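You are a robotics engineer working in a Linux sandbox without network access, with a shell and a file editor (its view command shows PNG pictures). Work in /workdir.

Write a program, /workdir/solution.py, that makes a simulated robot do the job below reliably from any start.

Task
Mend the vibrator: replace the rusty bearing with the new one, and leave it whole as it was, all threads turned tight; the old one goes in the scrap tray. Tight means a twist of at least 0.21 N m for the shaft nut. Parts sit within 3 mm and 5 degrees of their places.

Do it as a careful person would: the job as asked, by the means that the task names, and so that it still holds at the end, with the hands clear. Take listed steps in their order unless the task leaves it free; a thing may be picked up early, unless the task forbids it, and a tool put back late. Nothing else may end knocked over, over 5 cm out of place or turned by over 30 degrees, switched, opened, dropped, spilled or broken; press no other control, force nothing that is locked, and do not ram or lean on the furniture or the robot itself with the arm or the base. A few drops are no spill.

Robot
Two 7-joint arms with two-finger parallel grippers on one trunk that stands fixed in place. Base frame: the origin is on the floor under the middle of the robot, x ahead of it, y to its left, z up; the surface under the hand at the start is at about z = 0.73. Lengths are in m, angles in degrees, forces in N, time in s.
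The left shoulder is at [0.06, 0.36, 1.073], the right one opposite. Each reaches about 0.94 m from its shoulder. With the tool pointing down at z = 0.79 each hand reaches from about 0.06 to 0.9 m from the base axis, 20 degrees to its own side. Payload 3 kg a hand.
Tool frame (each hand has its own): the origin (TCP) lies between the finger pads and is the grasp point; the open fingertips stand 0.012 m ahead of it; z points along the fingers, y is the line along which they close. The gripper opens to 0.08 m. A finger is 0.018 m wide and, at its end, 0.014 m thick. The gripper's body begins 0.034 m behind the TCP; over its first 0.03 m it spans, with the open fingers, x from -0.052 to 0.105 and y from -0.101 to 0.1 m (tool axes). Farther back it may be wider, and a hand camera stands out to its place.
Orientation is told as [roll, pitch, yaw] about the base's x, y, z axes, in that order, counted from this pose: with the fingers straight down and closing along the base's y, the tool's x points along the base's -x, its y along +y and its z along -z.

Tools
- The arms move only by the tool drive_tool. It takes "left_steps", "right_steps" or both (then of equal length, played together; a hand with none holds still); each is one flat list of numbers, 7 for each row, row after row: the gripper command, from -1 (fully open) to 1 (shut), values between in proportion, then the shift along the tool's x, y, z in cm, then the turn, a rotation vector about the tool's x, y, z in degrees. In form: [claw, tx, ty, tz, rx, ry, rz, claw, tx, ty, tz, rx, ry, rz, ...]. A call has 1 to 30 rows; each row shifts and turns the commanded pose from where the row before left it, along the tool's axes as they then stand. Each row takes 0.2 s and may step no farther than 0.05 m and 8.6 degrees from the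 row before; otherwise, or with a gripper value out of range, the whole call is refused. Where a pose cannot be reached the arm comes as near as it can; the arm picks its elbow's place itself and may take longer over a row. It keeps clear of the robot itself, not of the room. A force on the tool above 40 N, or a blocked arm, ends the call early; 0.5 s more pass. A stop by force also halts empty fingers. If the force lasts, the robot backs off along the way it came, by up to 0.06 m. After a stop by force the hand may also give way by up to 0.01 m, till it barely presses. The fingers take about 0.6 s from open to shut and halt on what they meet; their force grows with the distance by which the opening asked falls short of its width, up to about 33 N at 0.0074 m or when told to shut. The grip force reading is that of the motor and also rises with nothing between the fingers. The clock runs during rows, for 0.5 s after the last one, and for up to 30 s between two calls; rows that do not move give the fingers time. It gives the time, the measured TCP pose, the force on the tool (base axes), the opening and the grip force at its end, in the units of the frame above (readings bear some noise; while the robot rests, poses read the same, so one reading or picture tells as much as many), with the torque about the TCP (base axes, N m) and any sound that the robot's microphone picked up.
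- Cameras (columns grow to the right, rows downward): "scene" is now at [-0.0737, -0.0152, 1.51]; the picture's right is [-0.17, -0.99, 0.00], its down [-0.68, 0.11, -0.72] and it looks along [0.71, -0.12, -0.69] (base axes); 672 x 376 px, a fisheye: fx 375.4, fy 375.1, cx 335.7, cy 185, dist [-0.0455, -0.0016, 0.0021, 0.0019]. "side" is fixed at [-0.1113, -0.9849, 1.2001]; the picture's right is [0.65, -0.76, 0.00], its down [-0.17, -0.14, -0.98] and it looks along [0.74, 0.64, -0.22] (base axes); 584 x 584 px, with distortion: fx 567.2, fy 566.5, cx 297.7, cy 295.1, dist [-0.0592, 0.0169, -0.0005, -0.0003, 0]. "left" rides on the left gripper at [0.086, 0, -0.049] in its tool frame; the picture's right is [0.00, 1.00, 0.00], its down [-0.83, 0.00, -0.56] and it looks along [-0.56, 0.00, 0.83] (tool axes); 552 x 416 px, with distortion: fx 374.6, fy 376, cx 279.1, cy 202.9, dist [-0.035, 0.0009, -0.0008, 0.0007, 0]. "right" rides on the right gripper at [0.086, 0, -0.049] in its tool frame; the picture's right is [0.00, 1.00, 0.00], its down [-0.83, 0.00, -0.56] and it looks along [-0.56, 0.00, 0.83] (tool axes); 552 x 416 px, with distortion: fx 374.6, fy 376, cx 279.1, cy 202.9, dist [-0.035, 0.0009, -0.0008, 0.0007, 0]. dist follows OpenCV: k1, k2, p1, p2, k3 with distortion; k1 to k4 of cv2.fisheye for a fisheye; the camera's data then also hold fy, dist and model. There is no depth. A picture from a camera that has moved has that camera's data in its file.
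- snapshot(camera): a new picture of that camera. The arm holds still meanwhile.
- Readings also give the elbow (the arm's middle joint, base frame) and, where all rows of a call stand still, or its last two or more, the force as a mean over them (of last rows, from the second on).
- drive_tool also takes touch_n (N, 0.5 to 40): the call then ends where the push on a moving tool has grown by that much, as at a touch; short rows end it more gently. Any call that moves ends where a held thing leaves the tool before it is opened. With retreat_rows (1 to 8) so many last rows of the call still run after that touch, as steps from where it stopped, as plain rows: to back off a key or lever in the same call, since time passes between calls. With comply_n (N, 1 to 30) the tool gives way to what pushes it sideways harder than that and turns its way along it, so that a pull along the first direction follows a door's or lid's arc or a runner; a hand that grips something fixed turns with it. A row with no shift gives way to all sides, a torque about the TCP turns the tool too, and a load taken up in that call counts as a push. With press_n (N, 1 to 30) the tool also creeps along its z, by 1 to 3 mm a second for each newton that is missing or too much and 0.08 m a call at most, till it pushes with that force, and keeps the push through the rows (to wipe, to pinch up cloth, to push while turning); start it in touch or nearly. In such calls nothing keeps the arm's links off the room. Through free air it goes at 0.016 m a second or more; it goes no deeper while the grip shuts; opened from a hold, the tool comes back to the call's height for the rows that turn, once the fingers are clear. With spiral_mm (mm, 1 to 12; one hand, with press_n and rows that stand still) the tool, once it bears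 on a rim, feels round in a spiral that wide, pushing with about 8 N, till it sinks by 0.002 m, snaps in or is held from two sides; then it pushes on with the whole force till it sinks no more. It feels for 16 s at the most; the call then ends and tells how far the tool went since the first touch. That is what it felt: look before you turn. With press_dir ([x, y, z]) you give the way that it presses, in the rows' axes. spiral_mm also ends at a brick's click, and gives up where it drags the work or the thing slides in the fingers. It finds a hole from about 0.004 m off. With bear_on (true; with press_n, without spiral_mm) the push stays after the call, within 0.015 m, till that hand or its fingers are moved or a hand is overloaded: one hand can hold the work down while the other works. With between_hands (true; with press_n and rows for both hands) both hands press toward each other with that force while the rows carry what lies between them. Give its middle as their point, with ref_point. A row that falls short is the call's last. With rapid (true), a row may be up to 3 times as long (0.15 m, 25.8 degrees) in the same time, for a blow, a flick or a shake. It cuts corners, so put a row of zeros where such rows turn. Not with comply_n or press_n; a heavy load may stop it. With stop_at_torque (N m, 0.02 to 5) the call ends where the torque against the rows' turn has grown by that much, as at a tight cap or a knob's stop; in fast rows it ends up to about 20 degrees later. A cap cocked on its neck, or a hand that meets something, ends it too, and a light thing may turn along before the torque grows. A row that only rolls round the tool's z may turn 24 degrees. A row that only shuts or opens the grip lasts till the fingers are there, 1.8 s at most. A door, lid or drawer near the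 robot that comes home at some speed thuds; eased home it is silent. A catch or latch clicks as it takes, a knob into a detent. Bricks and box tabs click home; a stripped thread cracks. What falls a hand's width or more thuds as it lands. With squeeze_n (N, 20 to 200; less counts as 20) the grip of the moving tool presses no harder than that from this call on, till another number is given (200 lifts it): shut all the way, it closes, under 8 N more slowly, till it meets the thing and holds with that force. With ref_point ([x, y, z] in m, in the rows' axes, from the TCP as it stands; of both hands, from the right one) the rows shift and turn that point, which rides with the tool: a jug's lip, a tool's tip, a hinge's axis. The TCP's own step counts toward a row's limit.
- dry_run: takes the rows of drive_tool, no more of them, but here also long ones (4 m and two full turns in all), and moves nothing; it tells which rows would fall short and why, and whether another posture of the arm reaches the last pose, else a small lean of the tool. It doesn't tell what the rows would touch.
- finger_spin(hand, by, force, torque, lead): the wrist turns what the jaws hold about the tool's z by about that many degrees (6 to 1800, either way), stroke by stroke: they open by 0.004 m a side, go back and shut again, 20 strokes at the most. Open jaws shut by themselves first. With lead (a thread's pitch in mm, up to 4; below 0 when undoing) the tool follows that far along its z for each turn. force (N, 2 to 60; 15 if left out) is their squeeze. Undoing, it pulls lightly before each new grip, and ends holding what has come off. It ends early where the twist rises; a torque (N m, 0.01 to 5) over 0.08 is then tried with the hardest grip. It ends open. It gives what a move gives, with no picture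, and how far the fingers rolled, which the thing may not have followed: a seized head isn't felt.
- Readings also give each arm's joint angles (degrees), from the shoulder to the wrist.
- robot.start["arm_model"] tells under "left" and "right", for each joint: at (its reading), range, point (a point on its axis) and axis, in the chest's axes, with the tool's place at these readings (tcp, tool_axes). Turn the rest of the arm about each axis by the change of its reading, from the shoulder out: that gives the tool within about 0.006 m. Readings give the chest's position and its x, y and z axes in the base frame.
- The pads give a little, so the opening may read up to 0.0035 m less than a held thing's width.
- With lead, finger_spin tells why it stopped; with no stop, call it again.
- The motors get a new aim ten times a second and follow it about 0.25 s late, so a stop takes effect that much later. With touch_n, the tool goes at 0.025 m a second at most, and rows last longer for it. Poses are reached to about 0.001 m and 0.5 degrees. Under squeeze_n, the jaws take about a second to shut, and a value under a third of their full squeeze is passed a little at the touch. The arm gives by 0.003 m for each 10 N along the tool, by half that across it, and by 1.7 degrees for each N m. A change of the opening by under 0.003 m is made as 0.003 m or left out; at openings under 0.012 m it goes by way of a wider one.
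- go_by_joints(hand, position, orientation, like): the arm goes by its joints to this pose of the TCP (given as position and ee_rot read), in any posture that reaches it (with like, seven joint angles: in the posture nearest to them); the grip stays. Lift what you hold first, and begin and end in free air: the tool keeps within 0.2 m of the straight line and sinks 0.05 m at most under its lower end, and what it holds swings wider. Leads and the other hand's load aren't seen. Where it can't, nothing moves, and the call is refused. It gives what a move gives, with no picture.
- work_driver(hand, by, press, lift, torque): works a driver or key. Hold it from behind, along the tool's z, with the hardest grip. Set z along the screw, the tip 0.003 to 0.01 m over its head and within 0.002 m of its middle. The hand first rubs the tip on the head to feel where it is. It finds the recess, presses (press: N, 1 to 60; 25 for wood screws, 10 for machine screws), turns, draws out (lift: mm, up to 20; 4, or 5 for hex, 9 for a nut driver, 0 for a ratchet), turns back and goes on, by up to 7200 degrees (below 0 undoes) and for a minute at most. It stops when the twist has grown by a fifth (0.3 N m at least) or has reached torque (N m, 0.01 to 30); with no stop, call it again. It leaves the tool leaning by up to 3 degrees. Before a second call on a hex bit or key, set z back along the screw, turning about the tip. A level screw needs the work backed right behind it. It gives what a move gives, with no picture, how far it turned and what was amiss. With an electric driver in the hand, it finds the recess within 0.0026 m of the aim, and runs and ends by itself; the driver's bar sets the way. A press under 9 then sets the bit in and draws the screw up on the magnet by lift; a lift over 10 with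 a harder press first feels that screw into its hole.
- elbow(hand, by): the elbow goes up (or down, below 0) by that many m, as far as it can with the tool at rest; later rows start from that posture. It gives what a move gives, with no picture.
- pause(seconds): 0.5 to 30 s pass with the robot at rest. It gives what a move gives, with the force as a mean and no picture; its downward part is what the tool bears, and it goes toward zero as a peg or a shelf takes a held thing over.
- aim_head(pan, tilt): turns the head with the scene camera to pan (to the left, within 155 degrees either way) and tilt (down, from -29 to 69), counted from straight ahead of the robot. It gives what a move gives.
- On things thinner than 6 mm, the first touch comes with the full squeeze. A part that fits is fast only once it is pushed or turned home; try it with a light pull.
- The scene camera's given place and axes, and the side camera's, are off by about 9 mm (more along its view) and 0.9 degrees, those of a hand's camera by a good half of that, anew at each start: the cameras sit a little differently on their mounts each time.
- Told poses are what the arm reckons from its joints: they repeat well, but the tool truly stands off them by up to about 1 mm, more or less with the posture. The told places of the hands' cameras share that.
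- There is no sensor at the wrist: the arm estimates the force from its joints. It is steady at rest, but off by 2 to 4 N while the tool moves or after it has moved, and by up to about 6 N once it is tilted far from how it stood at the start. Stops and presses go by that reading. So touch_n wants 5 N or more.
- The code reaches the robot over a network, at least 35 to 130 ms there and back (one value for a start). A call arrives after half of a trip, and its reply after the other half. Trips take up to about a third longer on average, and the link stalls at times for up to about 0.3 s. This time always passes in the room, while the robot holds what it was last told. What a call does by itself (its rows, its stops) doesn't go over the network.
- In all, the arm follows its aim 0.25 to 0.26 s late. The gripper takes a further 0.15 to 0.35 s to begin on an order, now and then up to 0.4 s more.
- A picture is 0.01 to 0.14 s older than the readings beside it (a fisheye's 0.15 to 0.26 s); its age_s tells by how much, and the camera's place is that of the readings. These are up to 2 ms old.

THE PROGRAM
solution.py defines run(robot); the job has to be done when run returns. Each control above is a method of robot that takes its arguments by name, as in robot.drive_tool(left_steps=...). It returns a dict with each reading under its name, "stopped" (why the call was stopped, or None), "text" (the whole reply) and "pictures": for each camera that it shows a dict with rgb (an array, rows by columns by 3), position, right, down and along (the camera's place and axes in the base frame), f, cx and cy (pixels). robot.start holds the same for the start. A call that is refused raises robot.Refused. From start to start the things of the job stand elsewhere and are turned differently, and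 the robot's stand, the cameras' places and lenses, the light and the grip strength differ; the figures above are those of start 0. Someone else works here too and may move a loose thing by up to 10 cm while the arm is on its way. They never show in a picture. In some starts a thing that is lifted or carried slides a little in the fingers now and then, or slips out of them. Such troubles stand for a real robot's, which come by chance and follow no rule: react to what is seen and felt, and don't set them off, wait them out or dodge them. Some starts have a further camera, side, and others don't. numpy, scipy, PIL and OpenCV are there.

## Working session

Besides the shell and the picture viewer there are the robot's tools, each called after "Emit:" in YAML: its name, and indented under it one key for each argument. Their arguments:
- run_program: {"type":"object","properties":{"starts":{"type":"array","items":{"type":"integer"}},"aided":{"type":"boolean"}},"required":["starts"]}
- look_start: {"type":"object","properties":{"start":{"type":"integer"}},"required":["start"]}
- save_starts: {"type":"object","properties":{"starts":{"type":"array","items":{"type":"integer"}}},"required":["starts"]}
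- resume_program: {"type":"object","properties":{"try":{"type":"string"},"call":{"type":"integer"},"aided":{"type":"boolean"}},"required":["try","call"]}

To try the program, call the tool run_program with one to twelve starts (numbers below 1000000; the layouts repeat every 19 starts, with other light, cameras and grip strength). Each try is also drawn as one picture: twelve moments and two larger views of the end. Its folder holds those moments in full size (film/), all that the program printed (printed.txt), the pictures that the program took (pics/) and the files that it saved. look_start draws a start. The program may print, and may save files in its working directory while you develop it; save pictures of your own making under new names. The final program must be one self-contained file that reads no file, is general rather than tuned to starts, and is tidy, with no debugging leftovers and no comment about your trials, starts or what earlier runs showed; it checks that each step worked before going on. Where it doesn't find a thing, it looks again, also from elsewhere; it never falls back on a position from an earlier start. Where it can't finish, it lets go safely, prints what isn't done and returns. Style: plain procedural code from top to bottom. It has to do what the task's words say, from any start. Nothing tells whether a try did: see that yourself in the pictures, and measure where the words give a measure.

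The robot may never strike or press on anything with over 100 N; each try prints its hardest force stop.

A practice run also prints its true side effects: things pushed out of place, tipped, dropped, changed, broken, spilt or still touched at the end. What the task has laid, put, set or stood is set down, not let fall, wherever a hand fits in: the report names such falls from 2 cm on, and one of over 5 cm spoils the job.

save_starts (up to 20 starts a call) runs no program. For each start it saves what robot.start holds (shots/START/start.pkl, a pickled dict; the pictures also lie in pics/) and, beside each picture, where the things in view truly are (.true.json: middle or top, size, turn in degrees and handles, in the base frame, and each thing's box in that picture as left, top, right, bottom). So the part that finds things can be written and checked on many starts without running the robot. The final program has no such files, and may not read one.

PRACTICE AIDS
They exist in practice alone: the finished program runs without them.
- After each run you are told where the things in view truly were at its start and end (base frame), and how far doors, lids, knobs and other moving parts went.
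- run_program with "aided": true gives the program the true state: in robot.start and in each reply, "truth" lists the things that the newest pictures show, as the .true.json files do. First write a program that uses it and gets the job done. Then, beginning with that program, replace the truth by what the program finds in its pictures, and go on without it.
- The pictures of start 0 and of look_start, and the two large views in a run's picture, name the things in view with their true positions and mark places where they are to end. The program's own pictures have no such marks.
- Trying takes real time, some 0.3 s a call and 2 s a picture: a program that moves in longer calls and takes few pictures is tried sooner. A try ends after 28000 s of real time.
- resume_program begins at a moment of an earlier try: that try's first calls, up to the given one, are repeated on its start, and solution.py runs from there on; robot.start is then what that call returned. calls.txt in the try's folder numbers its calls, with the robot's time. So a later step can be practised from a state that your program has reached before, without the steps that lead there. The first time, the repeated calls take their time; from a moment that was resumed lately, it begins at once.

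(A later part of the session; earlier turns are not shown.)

```bash
cd /workdir/src; cat b_motion.py; cat z_debug.py
```

```text
# ---------------------------------------------------------------- room for the hands

SIDE = {'right': 1, 'left': -1}
STUD_TOP = TABLE + 0.161
SEAT = {'cover': 0.080, 'nut': 0.143, 'upper weight': 0.131, 'lower weight': 0.119, 'spacer': 0.107,
        'old bearing': 0.087, 'new bearing': 0.087}
MAP_CORNER, MAP_CELL, MAP_SHAPE = np.array([0.1, -0.9]), 0.004, (300, 450)


def cells(points):
    index = np.round((points[..., :2] - MAP_CORNER) / MAP_CELL).astype(np.int32)
    return np.clip(index, 0, np.array(MAP_SHAPE, np.int32) - 1)


def grown(grid, by):
    size = 2 * round(by / MAP_CELL) + 1
    return cv2.dilate(grid, cv2.getStructuringElement(cv2.MORPH_ELLIPSE, (size, size)))


def terrain(without, margin):
    """A map of the heights of the table and all on it but one part, grown sideways by margin."""
    top = np.maximum(S['leaflet'], TABLE)

    def add(outline, z, filled=True):
        layer = np.zeros_like(top)
        corners = [np.ascontiguousarray(cells(outline)[:, ::-1])]
        cv2.fillPoly(layer, corners, z) if filled else cv2.polylines(layer, corners, True, z, 2)
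        np.maximum(top, layer, out=top)

    bolts = [(circle(0.007) + corner, 0.016) for corner in box(0.13, 0.13)]
    motor = [(box(0.16, 0.16), 0.008), (circle(0.058), 0.08), (box(0.04, 0.052) + [0.06, 0], 0.06),
             (circle(0.046), 0.087), (circle(0.008), STUD_TOP - TABLE)]
    stack = [(circle(PARTS[name]['radius']), SEAT[name] + PARTS[name]['height'])
             for name in S['stack'] if name != without]
    for outline, height in motor + bolts + stack if 'axis' in S else []:
        add(S['axis'][:2] + outline @ level(S['motor yaw'])[:2, :2].T, TABLE + height)
    for name, pose in S['at'].items():
        if name != without and name not in S['stack']:
            points = place(pose, PARTS[name]['points'])
            add(hull(points[:, :2]), points[:, 2].max(), filled=name != 'tray')
    return grown(top, margin)


def block(xs, ys, zs):
    spans = [np.linspace(a, b, int(abs(b - a) / 0.012) + 2) for a, b in (xs, ys, zs)]
    return np.stack(np.meshgrid(*spans), -1).reshape(-1, 3)


HAND = np.vstack([block((-0.022, 0.022), (-0.102, 0.102), (-0.034, -0.045)),
                  block((-0.032, 0.032), (-0.102, 0.102), (-0.06, -0.1)),
                  block((-0.052, -0.03), (-0.03, 0.03), (-0.045, -0.075)),
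                  block((0.03, 0.106), (-0.025, 0.025), (-0.034, -0.075)),
                  block((-0.05, 0.05), (-0.05, 0.05), (-0.11, -0.16))])
JAW = np.vstack([block((-0.009, 0.009), (0, 0.014), (0.012, -0.01)),
                 block((-0.011, 0.011), (0.012, 0.036), (-0.028, -0.034))])
FOREARM = block((-0.2, 0.05), (-0.05, 0.05), (-0.075, -0.07))


def shoulder(hand):
    return np.array(S['now']['chest position']) + [0.06, -0.36 * SIDE[hand], 0]


def heading(hand, point):
    x, y = point[:2] - shoulder(hand)[:2]
    return np.degrees(np.arctan2(y, x))


def mid_yaw(hand, point):
    """The tool's yaw at this point with the wrist midway between its stops."""
    return heading(hand, point) + 45 * SIDE[hand]


def wrist_yaw(hand, pose):
    middle = mid_yaw(hand, pose[0])
    return middle + wrap(np.degrees(np.arctan2(-pose[1][0, 1], pose[1][1, 1])) - middle)


def lean(axes):
    return 180 - tilt_of(axes)


def wrist_centre(hand, pose):
    behind = pose[0] - 0.207 * pose[1][:, 2]
    inward = shoulder(hand) - behind
    inward -= pose[1][:, 2] * (inward @ pose[1][:, 2])
    return behind + 0.088 * inward / np.linalg.norm(inward)


def in_reach(hand, pose, spare=0.012):
    """Whether the arm gets to this pose with so much length to spare and the wrist off its stops."""
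    stretch = np.linalg.norm(wrist_centre(hand, pose) - shoulder(hand))
    twist = abs(wrist_yaw(hand, pose) - mid_yaw(hand, pose[0]))
    toward = pose[1][:2, 2] @ level(heading(hand, pose[0]))[:2, 0]
    return 0.3 < stretch < 0.719 - spare and twist < 145 and toward > -0.25


def clearance(hand, pose, opening, room, load=np.zeros((0, 3))):
    """How far hand, forearm and load (points in the tool's frame) stay above the map room."""
    jaw = JAW + [0, opening / 2, 0]
    wrist = wrist_centre(hand, pose)
    points = np.vstack([place(pose, np.vstack([HAND - [0, 0, -0.004], jaw, jaw * [1, -1, 1], load])),
                        place((wrist, level(heading(hand, wrist))), FOREARM)])
    return (points[:, 2] - room[tuple(cells(points).T)]).min()


def free_spots(name, wish):
    """Bare places on the table with space around them for a hand, the nearest to wish first."""
    spots = np.argwhere(S['bare'][::5, ::5]) * 5 * MAP_CELL + MAP_CORNER
    others = [(S['axis'], 0.21)] + [(pose[0], 0.2 if {name, other} & {'cover', 'tray'} else 0.115)
                                    for other, pose in S['at'].items() if other != name]
    for point, gap in others:
        spots = spots[np.linalg.norm(spots - point[:2], axis=1) > gap]
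    spots = spots[np.argsort(np.linalg.norm(spots - wish[:2], axis=1))]
    return np.c_[spots, np.full(len(spots), TABLE)]


# ---------------------------------------------------------------- moving the arms

def call(control, **arguments):
    try:
        reply = getattr(S['robot'], control)(**arguments)
    except S['robot'].Refused as refusal:
        raise RuntimeError(f'the robot refused {control}: {refusal}')
    S['now'].update(reply)
    return reply


def look(camera):
    return make_view(call('snapshot', camera=camera)['pictures'][camera], camera, S['now'])


def tool(hand):
    return told_pose(S['now'], hand)


def raised(pose, by):
    return pose[0] + UP * by, pose[1]


def at_height(pose, z):
    return raised(pose, z - pose[0][2])


def poses_between(hand, start, goal, step):
    """The way from one pose to another; where the tool's lean changes, it bows toward the shoulder."""
    yaw0, yaw1 = wrist_yaw(hand, start), wrist_yaw(hand, goal)
    rest = level(-yaw0) @ start[1]
    tip = Rotation.from_matrix(rest.T @ level(-yaw1) @ goal[1]).as_rotvec(degrees=True)
    inward = (shoulder(hand) - (start[0] + goal[0]) / 2) * [1, 1, 0]
    bow = np.clip(min(0.005 * (np.linalg.norm(tip) - 12), np.linalg.norm(inward) - 0.5), 0, None)
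    count = int(max((np.linalg.norm(goal[0] - start[0]) + 3 * bow) / step,
                    (abs(yaw1 - yaw0) + np.linalg.norm(tip)) / 8)) + 1
    return [(start[0] + (goal[0] - start[0]) * t + inward / np.linalg.norm(inward) * bow * np.sin(np.pi * t),
             level(yaw0 + (yaw1 - yaw0) * t) @ rest @ turn(tip * t)) for t in np.linspace(0, 1, count + 1)]


def rows_along(hand, poses):
    steps = [compose(inverse(a), b) for a, b in zip(poses, poses[1:])]
    return [[S['claw'][hand], *shift * 100, *Rotation.from_matrix(R).as_rotvec(degrees=True)]
            for shift, R in steps] + still(hand)


def still(hand, count=1):
    return [[S['claw'][hand], 0, 0, 0, 0, 0, 0]] * count


def drive(hand, rows, **options):
    """Play rows and keep track of the commanded pose. Returns whether an asked-for stop ended them."""
    for first in range(0, len(rows), 30):
        some = rows[first:first + 30]
        reply = call('drive_tool', **{hand + '_steps': [float(number) for row in some for number in row]}, **options)
        stopped = reply['stopped'] or ''
        last = re.search(r'row (\d+)', stopped)
        for row in some[:int(last[1]) - 1 if last else None]:
            S['aim'][hand] = compose(S['aim'][hand], (np.array(row[1:4]) / 100, turn(row[4:])))
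        S['heard'] += re.findall(r'heard: (.*)', reply['text'])
        if "row's line" in stopped:
            S['aim'][hand] = tool(hand)[0], S['aim'][hand][1]
        elif stopped or 'out of reach' in reply['text']:
            S['aim'][hand] = tool(hand)
        if 'asked' in stopped:
            return True
        if stopped:
            raise RuntimeError(stopped.split(';')[0])
        if np.linalg.norm(tool(hand)[0] - S['aim'][hand][0]) > 0.03:
            S['aim'][hand] = tool(hand)
    return False


def follow(hand, poses, **options):
    touched = drive(hand, rows_along(hand, poses), **options)
    if not options and np.linalg.norm(tool(hand)[0] - poses[-1][0]) > 0.01:
        raise RuntimeError(f'the {hand} arm fell short')
    return touched


def move(hand, goal, step=0.04, **options):
    return follow(hand, poses_between(hand, S['aim'][hand], goal, step), **options)


def settle(hand, goal):
    """Go to a pose, and take up what friction in the joints leaves of the way."""
    for attempt in range(3):
        p, R = tool(hand)
        askew = np.degrees(Rotation.from_matrix(R.T @ goal[1]).magnitude()) > 0.8
        if np.linalg.norm((goal[0] - p)[:2]) < 0.0005 and abs(goal[0][2] - p[2]) < 0.001 and not askew:
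            break
        if attempt:
            S['aim'][hand] = goal[0] + 0.7 * (p - goal[0]), R if askew else goal[1]
        move(hand, goal)


def feel(hand, z, force=8, step=0.003):
    """Go straight up or down to height z; returns whether something stopped the tool on the way."""
    return move(hand, at_height(S['aim'][hand], z), step, touch_n=force)


def travel(hand, goal):
    """Go over all that is in the way. A held part takes the way that keeps it lowest and ends above the goal."""
    start, opening = S['aim'][hand], 0.04 * (1 - S['claw'][hand])
    carried = [name for name in S['held'] if S['held'][name][0] == hand]
    if carried:
        load = place(S['held'][carried[0]][1], PARTS[carried[0]]['body'])
        room, opening = terrain(carried[0], 0.016) + 0.01, S['now'][hand + '_opening']
        room = np.maximum(room, TABLE + 0.018)
        axes = max(start, goal, key=lambda pose: pose[0][2])[1]
        detours = [(S['axis'] + level(angle) @ [gap, 0, 0], axes) for angle in range(90, 271, 15) for gap in (0.15, 0.19)]
    else:
        load, room, detours = np.zeros((0, 3)), np.maximum(terrain(None, 0.03) + 0.02, TABLE + 0.125), []
    ways, step = [], 0.02 if carried else 0.03
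    for stops in [[]] + [[stop] for stop in detours if in_reach(hand, stop)]:
        stops = [at_height(pose, TABLE + 0.1) for pose in [start, *stops, goal]]
        poses = [pose for a, b in zip(stops, stops[1:]) for pose in poses_between(hand, a, b, step)[:-1]] + stops[-1:]
        gone = np.r_[0, np.cumsum(np.linalg.norm(np.diff([p for p, _ in poses], axis=0), axis=1))]
        heights = np.array([pose[0][2] - clearance(hand, pose, opening, room, load) for pose in poses])
        heights[[0, -1]] = np.maximum(heights[[0, -1]], [start[0][2], goal[0][2]])
        heights = (heights - np.abs(gone - gone[:, None]) * np.sqrt((0.046 / step) ** 2 - 1)).max(1)
        lengths = np.hypot(np.diff(gone), np.diff(heights))
        ways.append((lengths @ (heights[1:] - TABLE) ** 2, [at_height(*pair) for pair in zip(poses, heights)]))
    way = min(ways, key=lambda way: way[0])[1]
    ends = [way[-1]] if carried else poses_between(hand, way[-1], goal, 0.04)
    follow(hand, poses_between(hand, start, way[0], 0.04) + way[1:] + ends[1:])


def claw_for(opening):
    return float(np.clip(1 - opening / 0.04, -1, 1))


def jaws(hand, opening):
    S['claw'][hand] = claw_for(opening)
    drive(hand, still(hand, 2))


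def park(hand):
    point = shoulder(hand) + [0.36, -0.2 * SIDE[hand], 0.04]
    if np.linalg.norm(S['aim'][hand][0] - point) > 0.02:
        travel(hand, (point, tool_axes(heading(hand, point), 0)))


# ---- development only
import pickle, traceback, time as _time
np.set_printoptions(precision=4, suppress=True, linewidth=200)
_LOG = []; _N = [0]; _T = {}
_call, _see, _check_hold, _fit_mount, _run, _find = call, see, check_hold, fit_mount, run, find
def _fmt(pose): return f"{(pose[0] * 1000).round(1).tolist()} yaw {yaw_of(pose[1]):.1f} tilt {tilt_of(pose[1]):.1f}"
def _dump():
    pickle.dump(_LOG, open('log.pkl', 'wb'))
def call(control, **arguments):
    import sys
    r = _call(control, **arguments); _N[0] += 1
    fr = sys._getframe(1); names = []
    while fr and len(names) < 4:
        n = fr.f_code.co_name
        if n not in ('drive', 'inner', 'call'): names.append(n)
        fr = fr.f_back
    head = f"#{_N[0]} [{S['now']['time_s']:.0f}] {'<'.join(names)}"
    if control == 'drive_tool':
        h = 'left' if 'left_steps' in arguments else 'right'
        opt = {k: v for k, v in arguments.items() if 'steps' not in k}
        ex = [l for l in r['text'].split('\n') if not l.startswith(('time_s', 'left_', 'right_', 'chest', 'head pan', 'stop')) and 'joints allow' not in l]
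        st = (r['stopped'] or '').replace('the commanded pose', '')[:150]
        if 'changed by as much' in st: st = 'TOUCH ' + st[11:17]
        print(head, h[0], f"n={len(arguments[h + '_steps']) // 7}", opt or '', 'p', r[h + '_position'], 'e', r[h + '_ee_rot'], 'F', r[h + '_wrist_force'], 'Mz', r[h + '_moment'][2], 'o', r[h + '_opening'], 'g', r[h + '_gripper_force'], st, *ex)
    elif control == 'snapshot':
        c = arguments['camera']; print(head, 'PIC', c)
        _LOG.append(dict(n=_N[0], camera=c, now={k: v for k, v in S['now'].items() if k not in ('pictures', 'arm_model')}, picture={k: v for k, v in r['pictures'][c].items() if k != 'rgb'}, mount=dict(S['mount']), white=dict(S['white']), at=dict(S['at']), held=dict(S['held']), stack=list(S['stack']), axis=S.get('axis'), who=names, finds=[]))
        for t in r.get('truth') or []:
            if t['name'] == 'leaflet': continue
            cc = t.get('centre', t.get('top')); key = (t['name'], tuple(cc), t['yaw'], t.get('tilt'))
            if key not in _T: _T[key] = 1; print('        T', t['name'], cc, t['yaw'], t.get('tilt'))
    else: print(head, control, arguments if control != 'dry_run' else '', r['text'][-300:] if control in ('dry_run', 'finger_spin') else '')
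    return r
def find(view, name, centre, reach, others=()):
    out = _find(view, name, centre, reach, others)
    print('      find', name, ' | '.join(f'{_fmt(p)} q {q:.2f}' for p, q in out[:1]), [round(q, 2) for _, q in out[1:]])
    if _LOG: _LOG[-1]['finds'].append((name, np.array(centre), reach, out))
    return out
def check_hold(hand, name):
    before = S['held'][name][1]; out = _check_hold(hand, name); d = compose(inverse(before), out)
    print('      held', name, _fmt(compose(tool(hand), out)), 'change', _fmt(d)); return out
def fit_mount(hand, views, centre):
    told = S['mount'][hand]; out = _fit_mount(hand, views, centre); d = compose(inverse(told), S['mount'][hand])
    print('      mount', hand, f'{out * 1000:.2f}', (d[0] * 1000).round(1), Rotation.from_matrix(d[1]).as_rotvec(degrees=True).round(2)); return out
def _trace(name):
    f = globals()[name]
    def inner(*a, **k):
        print('==', name, [x for x in a if isinstance(x, (str, int, float, np.floating))])
        return f(*a, **k)
    globals()[name] = inner
for _n in ('take_off', 'put_on', 'scrap', 'restage', 'locate', 'pick_up', 'set_down'): _trace(_n)
def run(robot):
    try: _run(robot)
    except Exception: print(traceback.format_exc()[-700:])
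    finally:
        _dump(); pickle.dump({k: v for k, v in S.items() if k not in ('robot', 'now')}, open('state.pkl', 'wb'))
        print('END', S['now']['time_s'], 'calls', _N[0], 'pics', len(_LOG), 'cpu', round(_time.process_time()))
```

```bash
cd /workdir/src; cat c_job.py
```

```text
# ---------------------------------------------------------------- looking around

STUD_TOP = TABLE + 0.161
SEAT = {'cover': 0.080, 'nut': 0.143, 'upper weight': 0.131, 'lower weight': 0.119, 'spacer': 0.107,
        'old bearing': 0.087, 'new bearing': 0.087}
GOOD_FIT = 0.45


def head_view():
    """A picture of the table from the head, with both arms out of the way."""
    for hand in SIDE:
        park(hand)
    view = look('scene')
    view['eye'] = view['eye'] + S['head shift']
    return view


def survey():
    """Find the motor, the tray and the new bearing roughly, and map the leaflet and the bare table."""
    for pan, tilt in ((0, 47), (15, 42), (-15, 52)):
        call('aim_head', pan=pan, tilt=tilt)
        call('pause', seconds=0.5)
        view = head_view()
        image, seen = from_above(view, (0.45, -0.35), MAP_CELL, (100, 140), TABLE)
        S['white']['scene'] = np.median(image[seen], axis=0)
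        for name, z in (('cover', TABLE + SEAT['cover']), ('tray', TABLE), ('new bearing', TABLE)):
            found = guesses(view, name, np.array([0.7, 0, z]), 0.55)
            if found and found[0][1] > 0.4:
                S['at'][name] = found[0][0]
        if len(S['at']) == 3:
            break
    if 'cover' not in S['at']:
        raise RuntimeError('the motor is not to be seen')
    S['axis'] = S['at']['cover'][0]
    map_table(view)
    S['main'] = min(SIDE, key=lambda hand: np.linalg.norm(shoulder(hand) - S['axis']) - 0.02 * SIDE[hand])
    hand = use(S['main'])
    rough = S['axis']
    pose = spot_part(hand, 'cover', rough, 0.13)
    if pose is None:
        raise RuntimeError('the hand camera does not show the cover')
    S['head shift'] = pose[0] - rough
    view['eye'] = view['eye'] + S['head shift']
    S['at'] = {name: (p + S['head shift'], R) for name, (p, R) in S['at'].items()} | {'cover': pose}
    S['axis'] = pose[0]
    map_table(view)


def map_table(view):
    image, seen = from_above(view, MAP_CORNER, MAP_CELL, MAP_SHAPE, TABLE)
    shade = cv2.GaussianBlur(image / S['white']['scene'], (0, 0), 1.2)
    x, y = np.indices(MAP_SHAPE) * MAP_CELL + (MAP_CORNER - S['axis'][:2])[:, None, None]
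    white = seen & (shade.min(2) > 1.3) & (x > -0.1) & (np.abs(y) < 0.7)
    white = cv2.morphologyEx(white.astype(np.uint8), cv2.MORPH_OPEN, np.ones((3, 3)))
    count, labels, stats, _ = cv2.connectedComponentsWithStats(grown(white, 0.01))
    S['leaflet'] = np.zeros(MAP_SHAPE, np.float32)
    for label in range(1, count):
        if stats[label, cv2.CC_STAT_AREA] * MAP_CELL ** 2 > 0.02:
            outline = hull(np.argwhere((labels == label) & (white > 0))[:, ::-1])
            cv2.fillConvexPoly(S['leaflet'], outline.astype(np.int32), TABLE + 0.27)
    grey = seen & (shade.min(2) > 0.68) & (shade.max(2) < 1.4) & (np.ptp(shade, axis=2) < 0.15)
    near = (x > -0.36) & (x < 0.02) & (np.abs(y) < 0.55)
    S['bare'] = near & (grown((~grey).astype(np.uint8), 0.06) == 0) & (grown(S['leaflet'], 0.16) == 0)


def camera_on(hand, point, distance, yaw, pitch=0):
    """The tool pose from which the hand's camera looks at a point."""
    R = tool_axes(yaw, pitch)
    return point - R @ (np.array([0.086, 0, -0.049]) + distance * np.array([-0.56, 0, 0.83])), R


def use(hand):
    """Put the other arm aside; at a hand's first use, learn how its camera sits."""
    park('left' if hand == 'right' else 'right')
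    side = SIDE[hand]
    for attempt in range(3):
        if hand in S['white']:
            return hand
        room = terrain(None, 0.14)
        spots = np.argwhere(S['bare'] & (room < TABLE + 0.04)) * MAP_CELL + MAP_CORNER
        wish = (S['axis'][0] - 0.2 - 0.04 * attempt, -side * (0.2 + 0.08 * attempt))
        centre = np.r_[spots[np.linalg.norm(spots - wish, axis=1).argmin()], TABLE]
        ahead = bearing(hand, centre)
        S['claw'][hand] = -1
        views = []
        for distance, yaw, pitch in ((0.3, 0, 0), (0.17, -20, 0), (0.17, 80, 0), (0.18, 170, 0),
                                     (0.18, 120, 42), (0.3, 120, 42)):
            goal = camera_on(hand, centre, distance, ahead + side * yaw, pitch)
            move(hand, goal) if views else travel(hand, goal)
            views.append(look(hand))
        if fit_mount(hand, views, centre) < 0.0006:
            S['white'][hand] = np.median(np.vstack([v['image'][v['free'] > 0][::20] for v in views]), axis=0)
    if hand not in S['white']:
        raise RuntimeError(f'the {hand} camera could not be calibrated')
    return hand


def in_front(name):
    """What may hide a part that sits on the motor."""
    if name not in S['stack'] or name == 'cover':
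        return []
    above = [(other, S['at'][other]) for other in S['stack'] if SEAT[other] > SEAT[name] and other in S['at']]
    return above + [('shaft', (np.r_[S['axis'][:2], TABLE + SEAT['old bearing']], np.eye(3)))]


def see(view, name, centre, reach):
    """The part's pose if the view shows it standing near centre; the pose is then remembered."""
    for pose, quality in find(view, name, centre, reach, in_front(name)):
        taken = [other for other, (p, _) in S['at'].items() if other != name and other not in S['stack']
                 and other != 'tray' and np.linalg.norm(p - pose[0]) < 0.012]
        if quality > GOOD_FIT and (not taken or name in S['stack']):
            S['at'][name] = pose
            return pose
    return None


def spot_part(hand, name, centre, reach):
    """Look for a part around centre from high up, from one side and then from others."""
    for yaw in (0, 50, -50):
        target = centre + UP * PARTS[name]['height']
        goal = camera_on(hand, target, 0.36 if centre[2] < TABLE + 0.01 else 0.22, bearing(hand, centre) + yaw)
        if in_reach(hand, goal):
            travel(hand, goal)
            pose = see(look(hand), name, centre, reach)
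            if pose is not None:
                return pose
    return None


def nearest_hand(point):
    return min(SIDE, key=lambda hand: np.linalg.norm(shoulder(hand) - point) - 0.15 * (hand == S['main']))


def locate(name):
    """Find a part that is not where it was thought to be."""
    last = S['at'].pop(name, (S['axis'],))[0] * [1, 1, 0] + UP * TABLE
    if spot_part(use(nearest_hand(last)), name, last, 0.2):
        return
    for (p, _), _ in guesses(head_view(), name, np.r_[S['axis'][:2], TABLE], 0.65):
        if spot_part(use(nearest_hand(p)), name, p, 0.1):
            return
    for x, y in ((-0.25, 0), (-0.25, -0.3), (0, -0.25), (0.15, 0), (0, 0.25), (-0.25, 0.3)):
        p = np.r_[S['axis'][:2] + [x, y], TABLE]
        if spot_part(use(nearest_hand(p)), name, p, 0.25):
            return
    raise RuntimeError(f'the {name} is not to be found')


# ---------------------------------------------------------------- taking hold and setting down

# The TCP in the part's frame, the width between the fingers, and the tool's pitch at the motor:
# over the spacer and the bearing an upright hand would meet the end of the shaft.
GRIP = {'cover': ([0, 0, 0.107], 0.0255, 0), 'nut': ([0, 0, 0.016], 0.0285, 0),
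        'upper weight': ([0.0115, 0, 0.0135], 0.0525, 0), 'lower weight': ([0.0115, 0, 0.0135], 0.0525, 0),
        'spacer': ([0, 0, 0.0135], 0.027, 42),
        'old bearing': ([0, 0, 0.021], 0.04, 42), 'new bearing': ([0, 0, 0.021], 0.04, 42)}


def open_width(name):
    return min(GRIP[name][1] + 0.024, 0.08)


def grip_pose(name, pose, yaw, pitch):
    return pose[0] + pose[1] @ GRIP[name][0] + UP * 0.003 * pitch / 42, tool_axes(yaw, pitch)


def motor_yaw(name):
    """The tool's yaw for taking a part off the motor and putting it on."""
    hand = S['main']
    if 'weight' in name:
        middle = mid_yaw(hand, S['axis'])
        return middle + wrap(S['weight yaw'] + 90 - middle, 180)
    return 125 * SIDE[hand] if GRIP[name][2] else 0


def holds(hand, name):
    return abs(S['now'][hand + '_opening'] - GRIP[name][1]) < 0.005 and S['now'][hand + '_gripper_force'] > 10


def close_on(hand, name):
    jaws(hand, 0)
    if not holds(hand, name):
        jaws(hand, open_width(name))
        raise RuntimeError(f'the fingers missed the {name}')
    S['held'] = {name: (hand, compose(inverse(tool(hand)), S['at'][name]))}


def let_go(hand, name):
    S['at'][name] = compose(tool(hand), S['held'][name][1])
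    S['held'] = {}
    jaws(hand, open_width(name))


def check_hold(hand, name):
    """Measure how the part lies in the fingers; returns that pose in the tool's frame."""
    if not holds(hand, name):
        raise RuntimeError(f'the {name} has left the fingers')
    view = look(hand)
    p, R = compose(tool(hand), S['held'][name][1])
    pose, quality = fit(view, name, (p, R), [1.5, 1.5, 0.3, 0.5, 0.5, 3])
    position, axes = tool(hand)
    starts = [(p, R)]
    if quality < 0.65:
        starts += [(position + turn(a * axes[:, 1]) @ (p - position) + axes @ [x, 0, z], turn(a * axes[:, 1]) @ R)
                   for a in (0, -10, 10) for x in (0, -0.005, 0.005) for z in (0, 0.005, 0.01)]
    slid, slid_quality = max((fit(view, name, start, [3, 3, 3, 5, 5, 5], blur=6) for start in starts),
                             key=lambda result: result[1])
    if slid_quality > quality + 0.07:
        pose, quality = slid, slid_quality
    if quality < GOOD_FIT:
        raise RuntimeError(f'it is not clear how the {name} lies in the fingers')
    S['held'] = {name: (hand, compose(inverse(tool(hand)), pose))}
    return S['held'][name][1]


def choose_grip(name, choices):
    """The first of the choices (hand, yaw, pitch) that is in reach and has room."""
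    for margin in (0.03, 0.012, 0.005):
        room = terrain(name, margin)
        for hand, yaw, pitch in choices:
            goal = grip_pose(name, S['at'][name], yaw, pitch)
            if in_reach(hand, goal) and has_room(hand, goal, open_width(name), room):
                return hand, yaw, pitch
    return None


def pick_up(name, hand, yaw, pitch):
    """Take a part off the table; returns False where it has been moved and needs another plan."""
    use(hand)
    S['claw'][hand] = claw_for(open_width(name))
    planned = S['at'][name]
    travel(hand, raised(grip_pose(name, planned, yaw, pitch), 0.06))
    pose = see(look(hand), name, planned[0], 0.12)
    if pose is None:
        locate(name)
        return False
    turned = wrap(yaw_of(pose[1]) - yaw_of(planned[1]), PARTS[name]['period']) if name[-3:] in 'ghting' else 0
    if np.linalg.norm(pose[0] - planned[0]) > 0.012 or abs(turned) > 12:
        return False
    if name == 'nut':
        turned = wrap(yaw_of(pose[1]) - yaw, 30)
    goal = grip_pose(name, pose, yaw + turned, pitch)
    settle(hand, raised(goal, 0.03))
    for force in (8, 12):
        if not feel(hand, goal[0][2], force, 0.004) or tool(hand)[0][2] < goal[0][2] + 0.002:
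            break
    else:
        raise RuntimeError(f'the fingers met something above the {name}')
    close_on(hand, name)
    return True


def lower_onto(hand, name, z):
    """Lower the held part till it stands on a surface at height z, and let go."""
    rest = z + (tool(hand)[0] - compose(tool(hand), S['held'][name][1])[0])[2]
    for force in (7, 11):
        if not feel(hand, rest - 0.012, force):
            raise RuntimeError(f'nothing bears the {name}')
        if tool(hand)[0][2] < rest + 0.003:
            break
    if tool(hand)[0][2] > rest + 0.012:
        raise RuntimeError(f'something lies under the {name}')
    let_go(hand, name)
    move(hand, raised(S['aim'][hand], 0.06))


def set_down(name, wish, yaws=(), both=False):
    """Stand the held part on a free place near wish, turned to one of yaws if the arm can do that."""
    hand, held = S['held'][name]
    room = terrain(name, 0.03)
    present = yaw_of(compose(S['aim'][hand], held)[1])
    spots = free_spots(name, wish)[:80]
    for yaw, spot in ((yaw, spot) for yaw in [*yaws, present, present + 45, present - 45] for spot in spots):
        goal = compose((spot, level(yaw)), inverse(held))
        shared = not both or all(np.linalg.norm((spot - shoulder(h))[:2]) < 0.7 for h in SIDE)
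        if shared and in_reach(hand, goal, 0.03) and has_room(hand, goal, open_width(name), room):
            break
    else:
        raise RuntimeError(f'there is no place for the {name}')
    travel(hand, raised(goal, 0.022))
    lower_onto(hand, name, TABLE)
    if see(look(hand), name, spot, 0.12) is None:
        locate(name)


def yaw_choices(name, hand, pitch):
    """Tool yaws at which the part can be gripped where it lies, the handiest first."""
    p, R = S['at'][name]
    best = bearing(hand, p) + 160 * SIDE[hand] if pitch else mid_yaw(hand, p)
    yaws = yaw_of(R) + (np.array([90, 270]) if 'weight' in name else np.arange(0, 360, 15))
    return sorted(yaws, key=lambda yaw: abs(wrap(yaw - best)))


def restage(name):
    """Move a part to where the main arm can take it in the way that the motor needs."""
    hands = sorted(SIDE, key=lambda hand: hand != S['main'])
    grip = choose_grip(name, [(hand, yaw, pitch) for pitch in (0, 20, 35) for hand in hands
                              for yaw in yaw_choices(name, hand, pitch)])
    if grip is None:
        raise RuntimeError(f'no hand can get at the {name}')
    if pick_up(name, *grip):
        home, present = yaw_of(S['home'][name][1]), yaw_of(S['at'][name][1])
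        period = PARTS[name]['period'] or 30
        wanted = present + wrap(home - present, period)
        set_down(name, S['axis'] - [0.23, 0, 0], (wanted, wanted + period, (wanted + present) / 2),
                 both=grip[0] != S['main'])


# ---------------------------------------------------------------- the nut

def nut_stroke(hand, start, by, swing=22.5, **options):
    """Grip the nut at tool yaw start and turn it by that angle, anticlockwise if above 0."""
    p = S['aim'][hand][0]
    back = start - wrist_yaw(hand, S['aim'][hand])
    rows = []
    if abs(back) > 1:
        S['claw'][hand] = claw_for(0.04)
        count = int(abs(back) / 22.5) + 1
        rows += still(hand) + [[S['claw'][hand], 0, 0, 0, 0, 0, -back / count]] * count + still(hand)
    S['claw'][hand] = 1
    drive(hand, rows + still(hand))
    if not holds(hand, 'nut'):
        raise RuntimeError('the fingers missed the nut')
    count = int(abs(by) / swing - 0.01) + 1
    return drive(hand, [[1, 0, 0, 0, 0, 0, -by / count]] * count + still(hand, 2), **options)


def stroke_ends(hand, nut_yaw):
    """The ends of the wrist's stroke, with the nut's corners in the grooves of the pads at both."""
    low = mid_yaw(hand, S['axis']) - 135
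    low += wrap(nut_yaw - low, 30)
    return low, low + 270


def nut_height(hand, turns):
    settle(hand, (S['axis'] * [1, 1, 0] + UP * (TABLE + SEAT['nut'] + 0.016 + 0.00125 * turns), S['aim'][hand][1]))


def unscrew(hand):
    """Turn the nut till a light pull lifts it off its thread."""
    low, high = stroke_ends(hand, yaw_of(S['at']['nut'][1]))
    for stroke in range(16):
        turns = min(0.75 * stroke, 5.6)
        move(hand, at_height(S['aim'][hand], TABLE + SEAT['nut'] + 0.0165 + 0.00125 * turns))
        nut_stroke(hand, low, high - low, 12 if stroke == 0 else 22.5)
        if stroke >= 7:
            S['at']['nut'] = raised(S['home']['nut'], 0.007)
            close_on(hand, 'nut')
            if not feel(hand, tool(hand)[0][2] + 0.008, 7, 0.002):
                return
            S['held'] = {}
    raise RuntimeError('the nut does not come off')


def twist(hand):
    return S['now'][hand + '_moment'][2]


def tighten(hand):
    """Run the nut down and turn it tight; returns the twist that it bore."""
    low, high = stroke_ends(hand, wrist_yaw(hand, S['aim'][hand]))
    base = TABLE + SEAT['nut'] + 0.0165
    for stroke in range(16):
        jaws(hand, 0.04)
        move(hand, at_height(S['aim'][hand], base + max(0.007 - 0.00094 * (stroke + 0.5), 0)))
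        if stroke < 6:
            nut_stroke(hand, high, low - high)
            continue
        nut_stroke(hand, high, -6)
        free = twist(hand)
        while wrist_yaw(hand, S['aim'][hand]) > low + 40:
            left = wrist_yaw(hand, S['aim'][hand]) - low - 30
            count = int(left / 8) + 1
            drive(hand, [[1, 0, 0, 0, 0, 0, left / count]] * count + still(hand, 2), stop_at_torque=0.2)
            drive(hand, [[1, 0, 0, 0, 0, 0, 2]] + still(hand, 2))
            print('TW', stroke, wrist_yaw(hand, S['aim'][hand]), free, twist(hand))
            if twist(hand) - free > 0.15:
                for _ in range(12):
                    if twist(hand) - free > 0.36:
                        return twist(hand) - free
                    drive(hand, [[1, 0, 0, 0, 0, 0, 3]] + still(hand, 2))
                    print('TW+', wrist_yaw(hand, S['aim'][hand]), twist(hand))
    raise RuntimeError('the nut does not come tight')


# ---------------------------------------------------------------- the steps of the job

def take_off(name):
    """Take the topmost part off the motor and stand it on the table."""
    hand = use(S['main'])
    seat = np.r_[S['axis'][:2], TABLE + SEAT[name]]
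    S['claw'][hand] = claw_for(open_width(name))
    if name == 'nut':
        travel(hand, raised(grip_pose(name, (seat, np.eye(3)), 0, 0), 0.05))
        view = look(hand)
        weight = see(view, name, seat, 0.01) and see(view, 'upper weight', seat - UP * 0.012, 0.004)
        if not weight:
            raise RuntimeError('nut and weights are not to be seen')
        S['weight yaw'] = yaw_of(weight[1])
    yaw = motor_yaw(name)
    expected = S['at'].get(name, (seat, level(S['weight yaw'])))
    goal = grip_pose(name, expected, yaw, GRIP[name][2])
    travel(hand, at_height(goal, max(goal[0][2], STUD_TOP) + 0.025))
    settle(hand, S['aim'][hand])
    for force in (8, 12):
        if not feel(hand, goal[0][2], force, 0.004) or tool(hand)[0][2] < goal[0][2] + 0.002:
            break
    else:
        raise RuntimeError(f'the fingers met something above the {name}')
    pose = see(look(hand), name, seat, 0.006)
    if pose is None:
        raise RuntimeError(f'the {name} is not to be seen on the motor')
    S['home'][name] = pose[0], level(S['weight yaw']) if 'weight' in name else pose[1]
    if 'weight' in name:
        yaw += wrap(yaw_of(pose[1]) - S['weight yaw'])
    settle(hand, grip_pose(name, pose, yaw, GRIP[name][2]))
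    if name == 'nut':
        S['axis'] = pose[0]
        unscrew(hand)
    else:
        close_on(hand, name)
    clear = tool(hand)[0][2] + STUD_TOP + 0.008 - compose(tool(hand), S['held'][name][1])[0][2]
    if name == 'cover':
        move(hand, raised(S['aim'][hand], 0.016), 0.002, touch_n=40)
    for force in (12, 18):
        if not feel(hand, clear, force, 0.005):
            break
    else:
        raise RuntimeError(f'the {name} sticks on the shaft')
    S['stack'].remove(name)
    side = SIDE[hand]
    if name == 'old bearing':
        S['home']['new bearing'] = S['home'][name]
        set_down(name, np.array([S['axis'][0] - 0.23, 0]), both=True)
    else:
        set_down(name, S['axis'][:2] + ([-0.18, -0.36 * side] if name == 'cover' else [-0.23, -0.14 * side]))


def tray_goal(hand, held):
    """A tool pose that stands the held bearing inside the tray, or None."""
    p, R = S['at']['tray']
    load = held[0] + PARTS['old bearing']['points'][::4] @ held[1].T
    grip_yaw = wrist_yaw(hand, compose((p, np.eye(3)), inverse(held)))
    pitch = lean(inverse(held))
    best = bearing(hand, p) + 172 * SIDE[hand] if pitch > 10 else mid_yaw(hand, p)
    offsets = sorted(block((-0.04, 0.04), (-0.025, 0.025), (0.004, 0.004))[::2], key=np.linalg.norm)
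    for margin, spare in ((0.015, 0.015), (0.01, 0.008), (0.005, 0.004)):
        room = terrain('old bearing', margin)
        for change in (0, -15, 15, -30, 30, -45, 45, -60, 60, -90, 90):
            for offset in offsets:
                goal = compose((p + R @ offset, level(best + change - grip_yaw)), inverse(held))
                if in_reach(hand, goal, spare) and has_room(hand, goal, open_width('old bearing'), room, load):
                    return goal
    return None


def in_tray(name):
    x, y, _ = compose(inverse(S['at']['tray']), S['at'][name])[0]
    return abs(x) < 0.07 and abs(y) < 0.05


def scrap(name):
    """Lay the rusty bearing in the tray."""
    for _ in range(4):
        hand = min(SIDE, key=lambda hand: np.linalg.norm(shoulder(hand) - S['at']['tray'][0]))
        if spot_part(use(hand), 'tray', S['at']['tray'][0], 0.15) is None:
            locate('tray')
        grips = []
        for pitch in (0, 20, 35):
            grip = choose_grip(name, [(hand, yaw, pitch) for yaw in yaw_choices(name, hand, pitch)])
            if grip:
                goal = tray_goal(hand, compose(inverse(grip_pose(name, S['at'][name], *grip[1:])), S['at'][name]))
                grips += [(not in_reach(hand, goal, 0.02), grip)] if goal else []
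        if not grips:
            raise RuntimeError('the tray is out of reach')
        grip = next((grip for tight, grip in grips if not tight), grips[-1][1])
        if pick_up(name, *grip):
            break
    for _ in range(3):
        tray = S['at']['tray']
        goal = tray_goal(hand, S['held'][name][1])
        if goal is None:
            raise RuntimeError('the tray is out of reach')
        travel(hand, raised(goal, 0.17))
        if see(look(hand), 'tray', tray[0], 0.12) is None:
            raise RuntimeError('the tray is not to be seen')
        if np.linalg.norm(S['at']['tray'][0] - tray[0]) < 0.004:
            break
    move(hand, raised(goal, 0.04))
    lower_onto(hand, name, TABLE + 0.004)
    if see(look(hand), name, S['at'][name][0], 0.03) is None or not in_tray(name):
        raise RuntimeError('the old bearing is not to be seen in the tray')


def fitting_grips(name):
    """The grips with which the main arm can carry a part from the table straight onto the motor."""
    hand, yaw, pitch = S['main'], motor_yaw(name), GRIP[name][2]
    if name in ('cover', 'nut', 'spacer'):
        return [(hand, yaw + change, pitch) for change in (0, 30, -30, 60, -60, 90, -90, 120, -120)]
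    turned = wrap(yaw_of(S['at'][name][1]) - yaw_of(S['home'][name][1]), PARTS[name]['period'])
    return [(hand, yaw + turned, pitch)] if 'weight' in name or abs(turned) < 25 else []


def seat_goal(hand, name, held):
    """The tool pose that puts the held part at its home."""
    p, R = S['home'][name]
    turned = wrap(wrist_yaw(hand, compose((p, R), inverse(held))) - motor_yaw(name))
    if name == 'cover':
        R = level(yaw_of(compose(tool(hand), held)[1]))
    elif name in ('nut', 'spacer'):
        R = level(-turned) @ R
    elif name == 'new bearing':
        R = level(wrap(turned, 180) - turned) @ R
    else:
        R = level(1.5) @ R
    return compose((p, R), inverse(held))


def put_on(name):
    """Fetch a part from the table and fit it to the motor."""
    hand = S['main']
    for _ in range(8):
        grip = choose_grip(name, fitting_grips(name))
        if grip is None:
            restage(name)
        elif pick_up(name, *grip):
            break
    else:
        raise RuntimeError(f'the {name} could not be picked up')
    over = STUD_TOP + 0.005 - S['home'][name][0][2]
    travel(hand, raised(seat_goal(hand, name, S['held'][name][1]), over + 0.008))
    short = {'nut': 0.007, 'cover': 0.012}.get(name, 0)
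    for nudge in ((0, 0), (0, 0), (1, 0), (-1, 0), (0, 1), (0, -1)):
        goal = seat_goal(hand, name, check_hold(hand, name))
        goal = goal[0] + np.r_[nudge, 0] * 0.0012, goal[1]
        settle(hand, raised(goal, over))
        for force in (7, 12):
            feel(hand, goal[0][2] + min(short, 0.007) * (name == 'nut') - 0.005, force)
            if tool(hand)[0][2] < goal[0][2] + short + 0.0015:
                break
        else:
            move(hand, raised(goal, over), 0.005)
            continue
        break
    else:
        raise RuntimeError(f'the {name} does not go onto the shaft')
    if name == 'cover':
        S['heard'] = []
        feel(hand, goal[0][2] - 0.014, 36, 0.0015)
        print('COVER', S['heard'], tool(hand)[0][2] - goal[0][2])
    let_go(hand, name)
    S['stack'].append(name)
    if name == 'nut':
        print('TIGHT', tighten(hand))
        jaws(hand, open_width(name))
    rise(hand, max(STUD_TOP, tool(hand)[0][2]) + 0.03)
    view = look(hand)
    pose = see(view, name, S['home'][name][0], 0.01)
    if name == 'nut':
        print('WEIGHT', yaw_of(see(view, 'upper weight', S['home']['upper weight'][0], 0.004)[1]) - S['weight yaw'])
    if pose is None or np.linalg.norm(pose[0] - S['home'][name][0]) > 0.0025:
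        raise RuntimeError(f'the {name} is not in its place')


def run(robot):
    S.clear()
    S.update({'robot': robot, 'now': dict(robot.start), 'mount': {}, 'white': {}, 'head shift': np.zeros(3),
              'at': {}, 'home': {}, 'held': {}, 'heard': [], 'weight yaw': 0.0, 'claw': {'left': -1, 'right': -1},
              'stack': ['old bearing', 'spacer', 'lower weight', 'upper weight', 'nut', 'cover']})
    S['aim'] = {hand: tool(hand) for hand in SIDE}
    survey()
    for name in S['stack'][::-1]:
        take_off(name)
    scrap('old bearing')
    for name in ('new bearing', 'spacer', 'lower weight', 'upper weight', 'nut', 'cover'):
        put_on(name)
    for hand in SIDE:
        park(hand)
```

```bash
cd /workdir; ls; ls runs; ls runs/015_start3; ls runs/015_start3/film; cat dev/vt.py dev/lg.py dev/mont.py; cat start0/pics/000_scene.json | head -50; ls shots/0 shots/0/pics
```

```text
dev
pics
runs
shots
solution.py
src
start0
002_start0
003_start0
004_start0
005_start0
006_start0
007_start0
008_start0
009_start0
010_start0
011_start0
012_start0
013_start0
014_start0
014_start17
014_start3
014_start6
015_start0
015_start17
015_start3
015_start6
016_start17
017_start6
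018_start17
calls.txt
film
film.png
log.pkl
pics
printed.txt
solution.py
state.pkl
00_0s.png
01_21s.png
02_58s.png
03_86s.png
04_121s.png
05_163s.png
06_237s.png
07_295s.png
08_365s.png
09_455s.png
10_637s.png
11_718s.png
import sys,pickle,time,numpy as np,cv2
from PIL import Image
np.set_printoptions(precision=4, suppress=True, linewidth=170)
exec(open('/workdir/src/a_vision.py').read())
S['mount']={}
S['white']={c:np.float32([140,140,136]) for c in ('left','right','scene')}
def load(f):
    d=pickle.load(open(f,'rb')); c=list(d['pictures'])[0]; v=make_view(d['pictures'][c],c,d); v['reply']=d; return v
def draw(v,items,sc=2,crop=None):
    im=cv2.resize(v['rgb'],None,fx=sc,fy=sc,interpolation=cv2.INTER_CUBIC).copy()
    cs,_=cv2.findContours(cv2.resize((v['free']<.5).astype(np.uint8),None,fx=sc,fy=sc),cv2.RETR_LIST,cv2.CHAIN_APPROX_NONE); cv2.drawContours(im,cs,-1,(255,0,255),1)
    for name,pose in items:
        P=edges_of(name,pose,v['eye'])[0]; P=P[~hidden(P,v['eye'],name,pose)]
        for u in project(v,P): cv2.circle(im,tuple(int(k) for k in np.round(((u+.5)*sc-.5)*16)),12,(0,255,0),-1,cv2.LINE_AA,4)
    return im
def sheet(ims,cols,out='/tmp/m.png'):
    h=max(i.shape[0] for i in ims); w=max(i.shape[1] for i in ims)
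    W=np.zeros((h*((len(ims)+cols-1)//cols),w*cols,3),np.uint8)
    for i,im in enumerate(ims): W[h*(i//cols):h*(i//cols)+im.shape[0],w*(i%cols):w*(i%cols)+im.shape[1]]=im
    Image.fromarray(W).save(out)
def zoom(v,name,pose,px=480):
    u=project(v,pose[0]+PARTS[name]['points']@pose[1].T); lo=np.clip(u.min(0),0,[552,416]); hi=np.clip(u.max(0),0,[552,416]); c=(lo+hi)/2; sc=px/((hi-lo).max()+16)
    M=np.array([[sc,0,px/2-c[0]*sc],[0,sc,px/2-c[1]*sc]]); im=cv2.warpAffine(v['rgb'],M,(px,px),flags=cv2.INTER_CUBIC)
    fm=cv2.warpAffine((v['free']<.5).astype(np.uint8),M,(px,px)); cs,_=cv2.findContours(fm,cv2.RETR_LIST,cv2.CHAIN_APPROX_NONE); cv2.drawContours(im,cs,-1,(255,0,255),1)
    P=edges_of(name,pose,v['eye'])[0]; P=P[~hidden(P,v['eye'],name,pose)]
    for q in project(v,P): cv2.circle(im,tuple(int(k) for k in np.round((M[:,:2]@q+M[:,2])*16)),14,(0,255,0),-1,cv2.LINE_AA,4)
    return im
exec(open('/workdir/dev/vt.py').read())
import glob,os
def logs(run):
    d=glob.glob(f'/workdir/runs/{run}*')[0]
    L=pickle.load(open(d+'/log.pkl','rb'))
    P=sorted(p for p in glob.glob(d+'/pics/*.png') if not os.path.basename(p).startswith('000_'))
    P=sorted(P,key=lambda p:int(os.path.basename(p).split('_')[0]))
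    assert len(P)>=len(L),(len(P),len(L))
    P=P[-len(L):] if len(P)>len(L) else P
    for e,p in zip(L,P):
        assert e['camera'] in p,(e['camera'],p)
        e['file']=p
    return {e['n']:e for e in L}
def view_of(e):
    S['mount']=dict(e['mount']); S['white'].update(e['white']); S['at']=dict(e['at']); S['stack']=list(e['stack']); S['axis']=e['axis']; S['held']=dict(e['held'])
    return make_view(dict(e['picture'],rgb=np.array(Image.open(e['file']).convert('RGB'))),e['camera'],e['now'])
import sys,pickle,numpy as np,cv2
from PIL import Image
out=sys.argv[1]; cols=int(sys.argv[2]); sc=float(sys.argv[3]); ims=[]
for f in sys.argv[4:]:
    if f.endswith('.pkl'):
        d=pickle.load(open(f,'rb')); im=list(d['pictures'].values())[0]['rgb'] if 'pictures' in d else d['rgb']
    else: im=np.array(Image.open(f).convert('RGB'))
    im=cv2.resize(im,None,fx=sc,fy=sc,interpolation=cv2.INTER_CUBIC).copy()
    cv2.putText(im,'/'.join(f.split('/')[-3:]).replace('runs/','').replace('pics/',''),(4,14),0,0.45,(0,255,0),1); ims.append(im)
h=max(i.shape[0] for i in ims); w=max(i.shape[1] for i in ims)
W=np.zeros((h*((len(ims)+cols-1)//cols),w*cols,3),np.uint8)
for i,im in enumerate(ims): W[h*(i//cols):h*(i//cols)+im.shape[0],w*(i%cols):w*(i%cols)+im.shape[1]]=im
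Image.fromarray(W).save(out)
{"position": [-0.0737, -0.0152, 1.51], "right": [-0.1663, -0.9861, 0.0], "down": [-0.6816, 0.1149, -0.7227], "along": [0.7126, -0.1202, -0.6912], "f": 375.4, "cx": 335.7, "cy": 185.0, "fy": 375.1, "dist": [-0.0455, -0.0016, 0.0021, 0.0019], "model": "fisheye", "age_s": 0.215}shots/0:
pics
start.pkl

shots/0/pics:
000_left.json
000_left.png
000_left.true.json
000_right.json
000_right.png
000_right.true.json
000_scene.json
000_scene.png
000_scene.true.json
000_side.json
000_side.png
000_side.true.json
```

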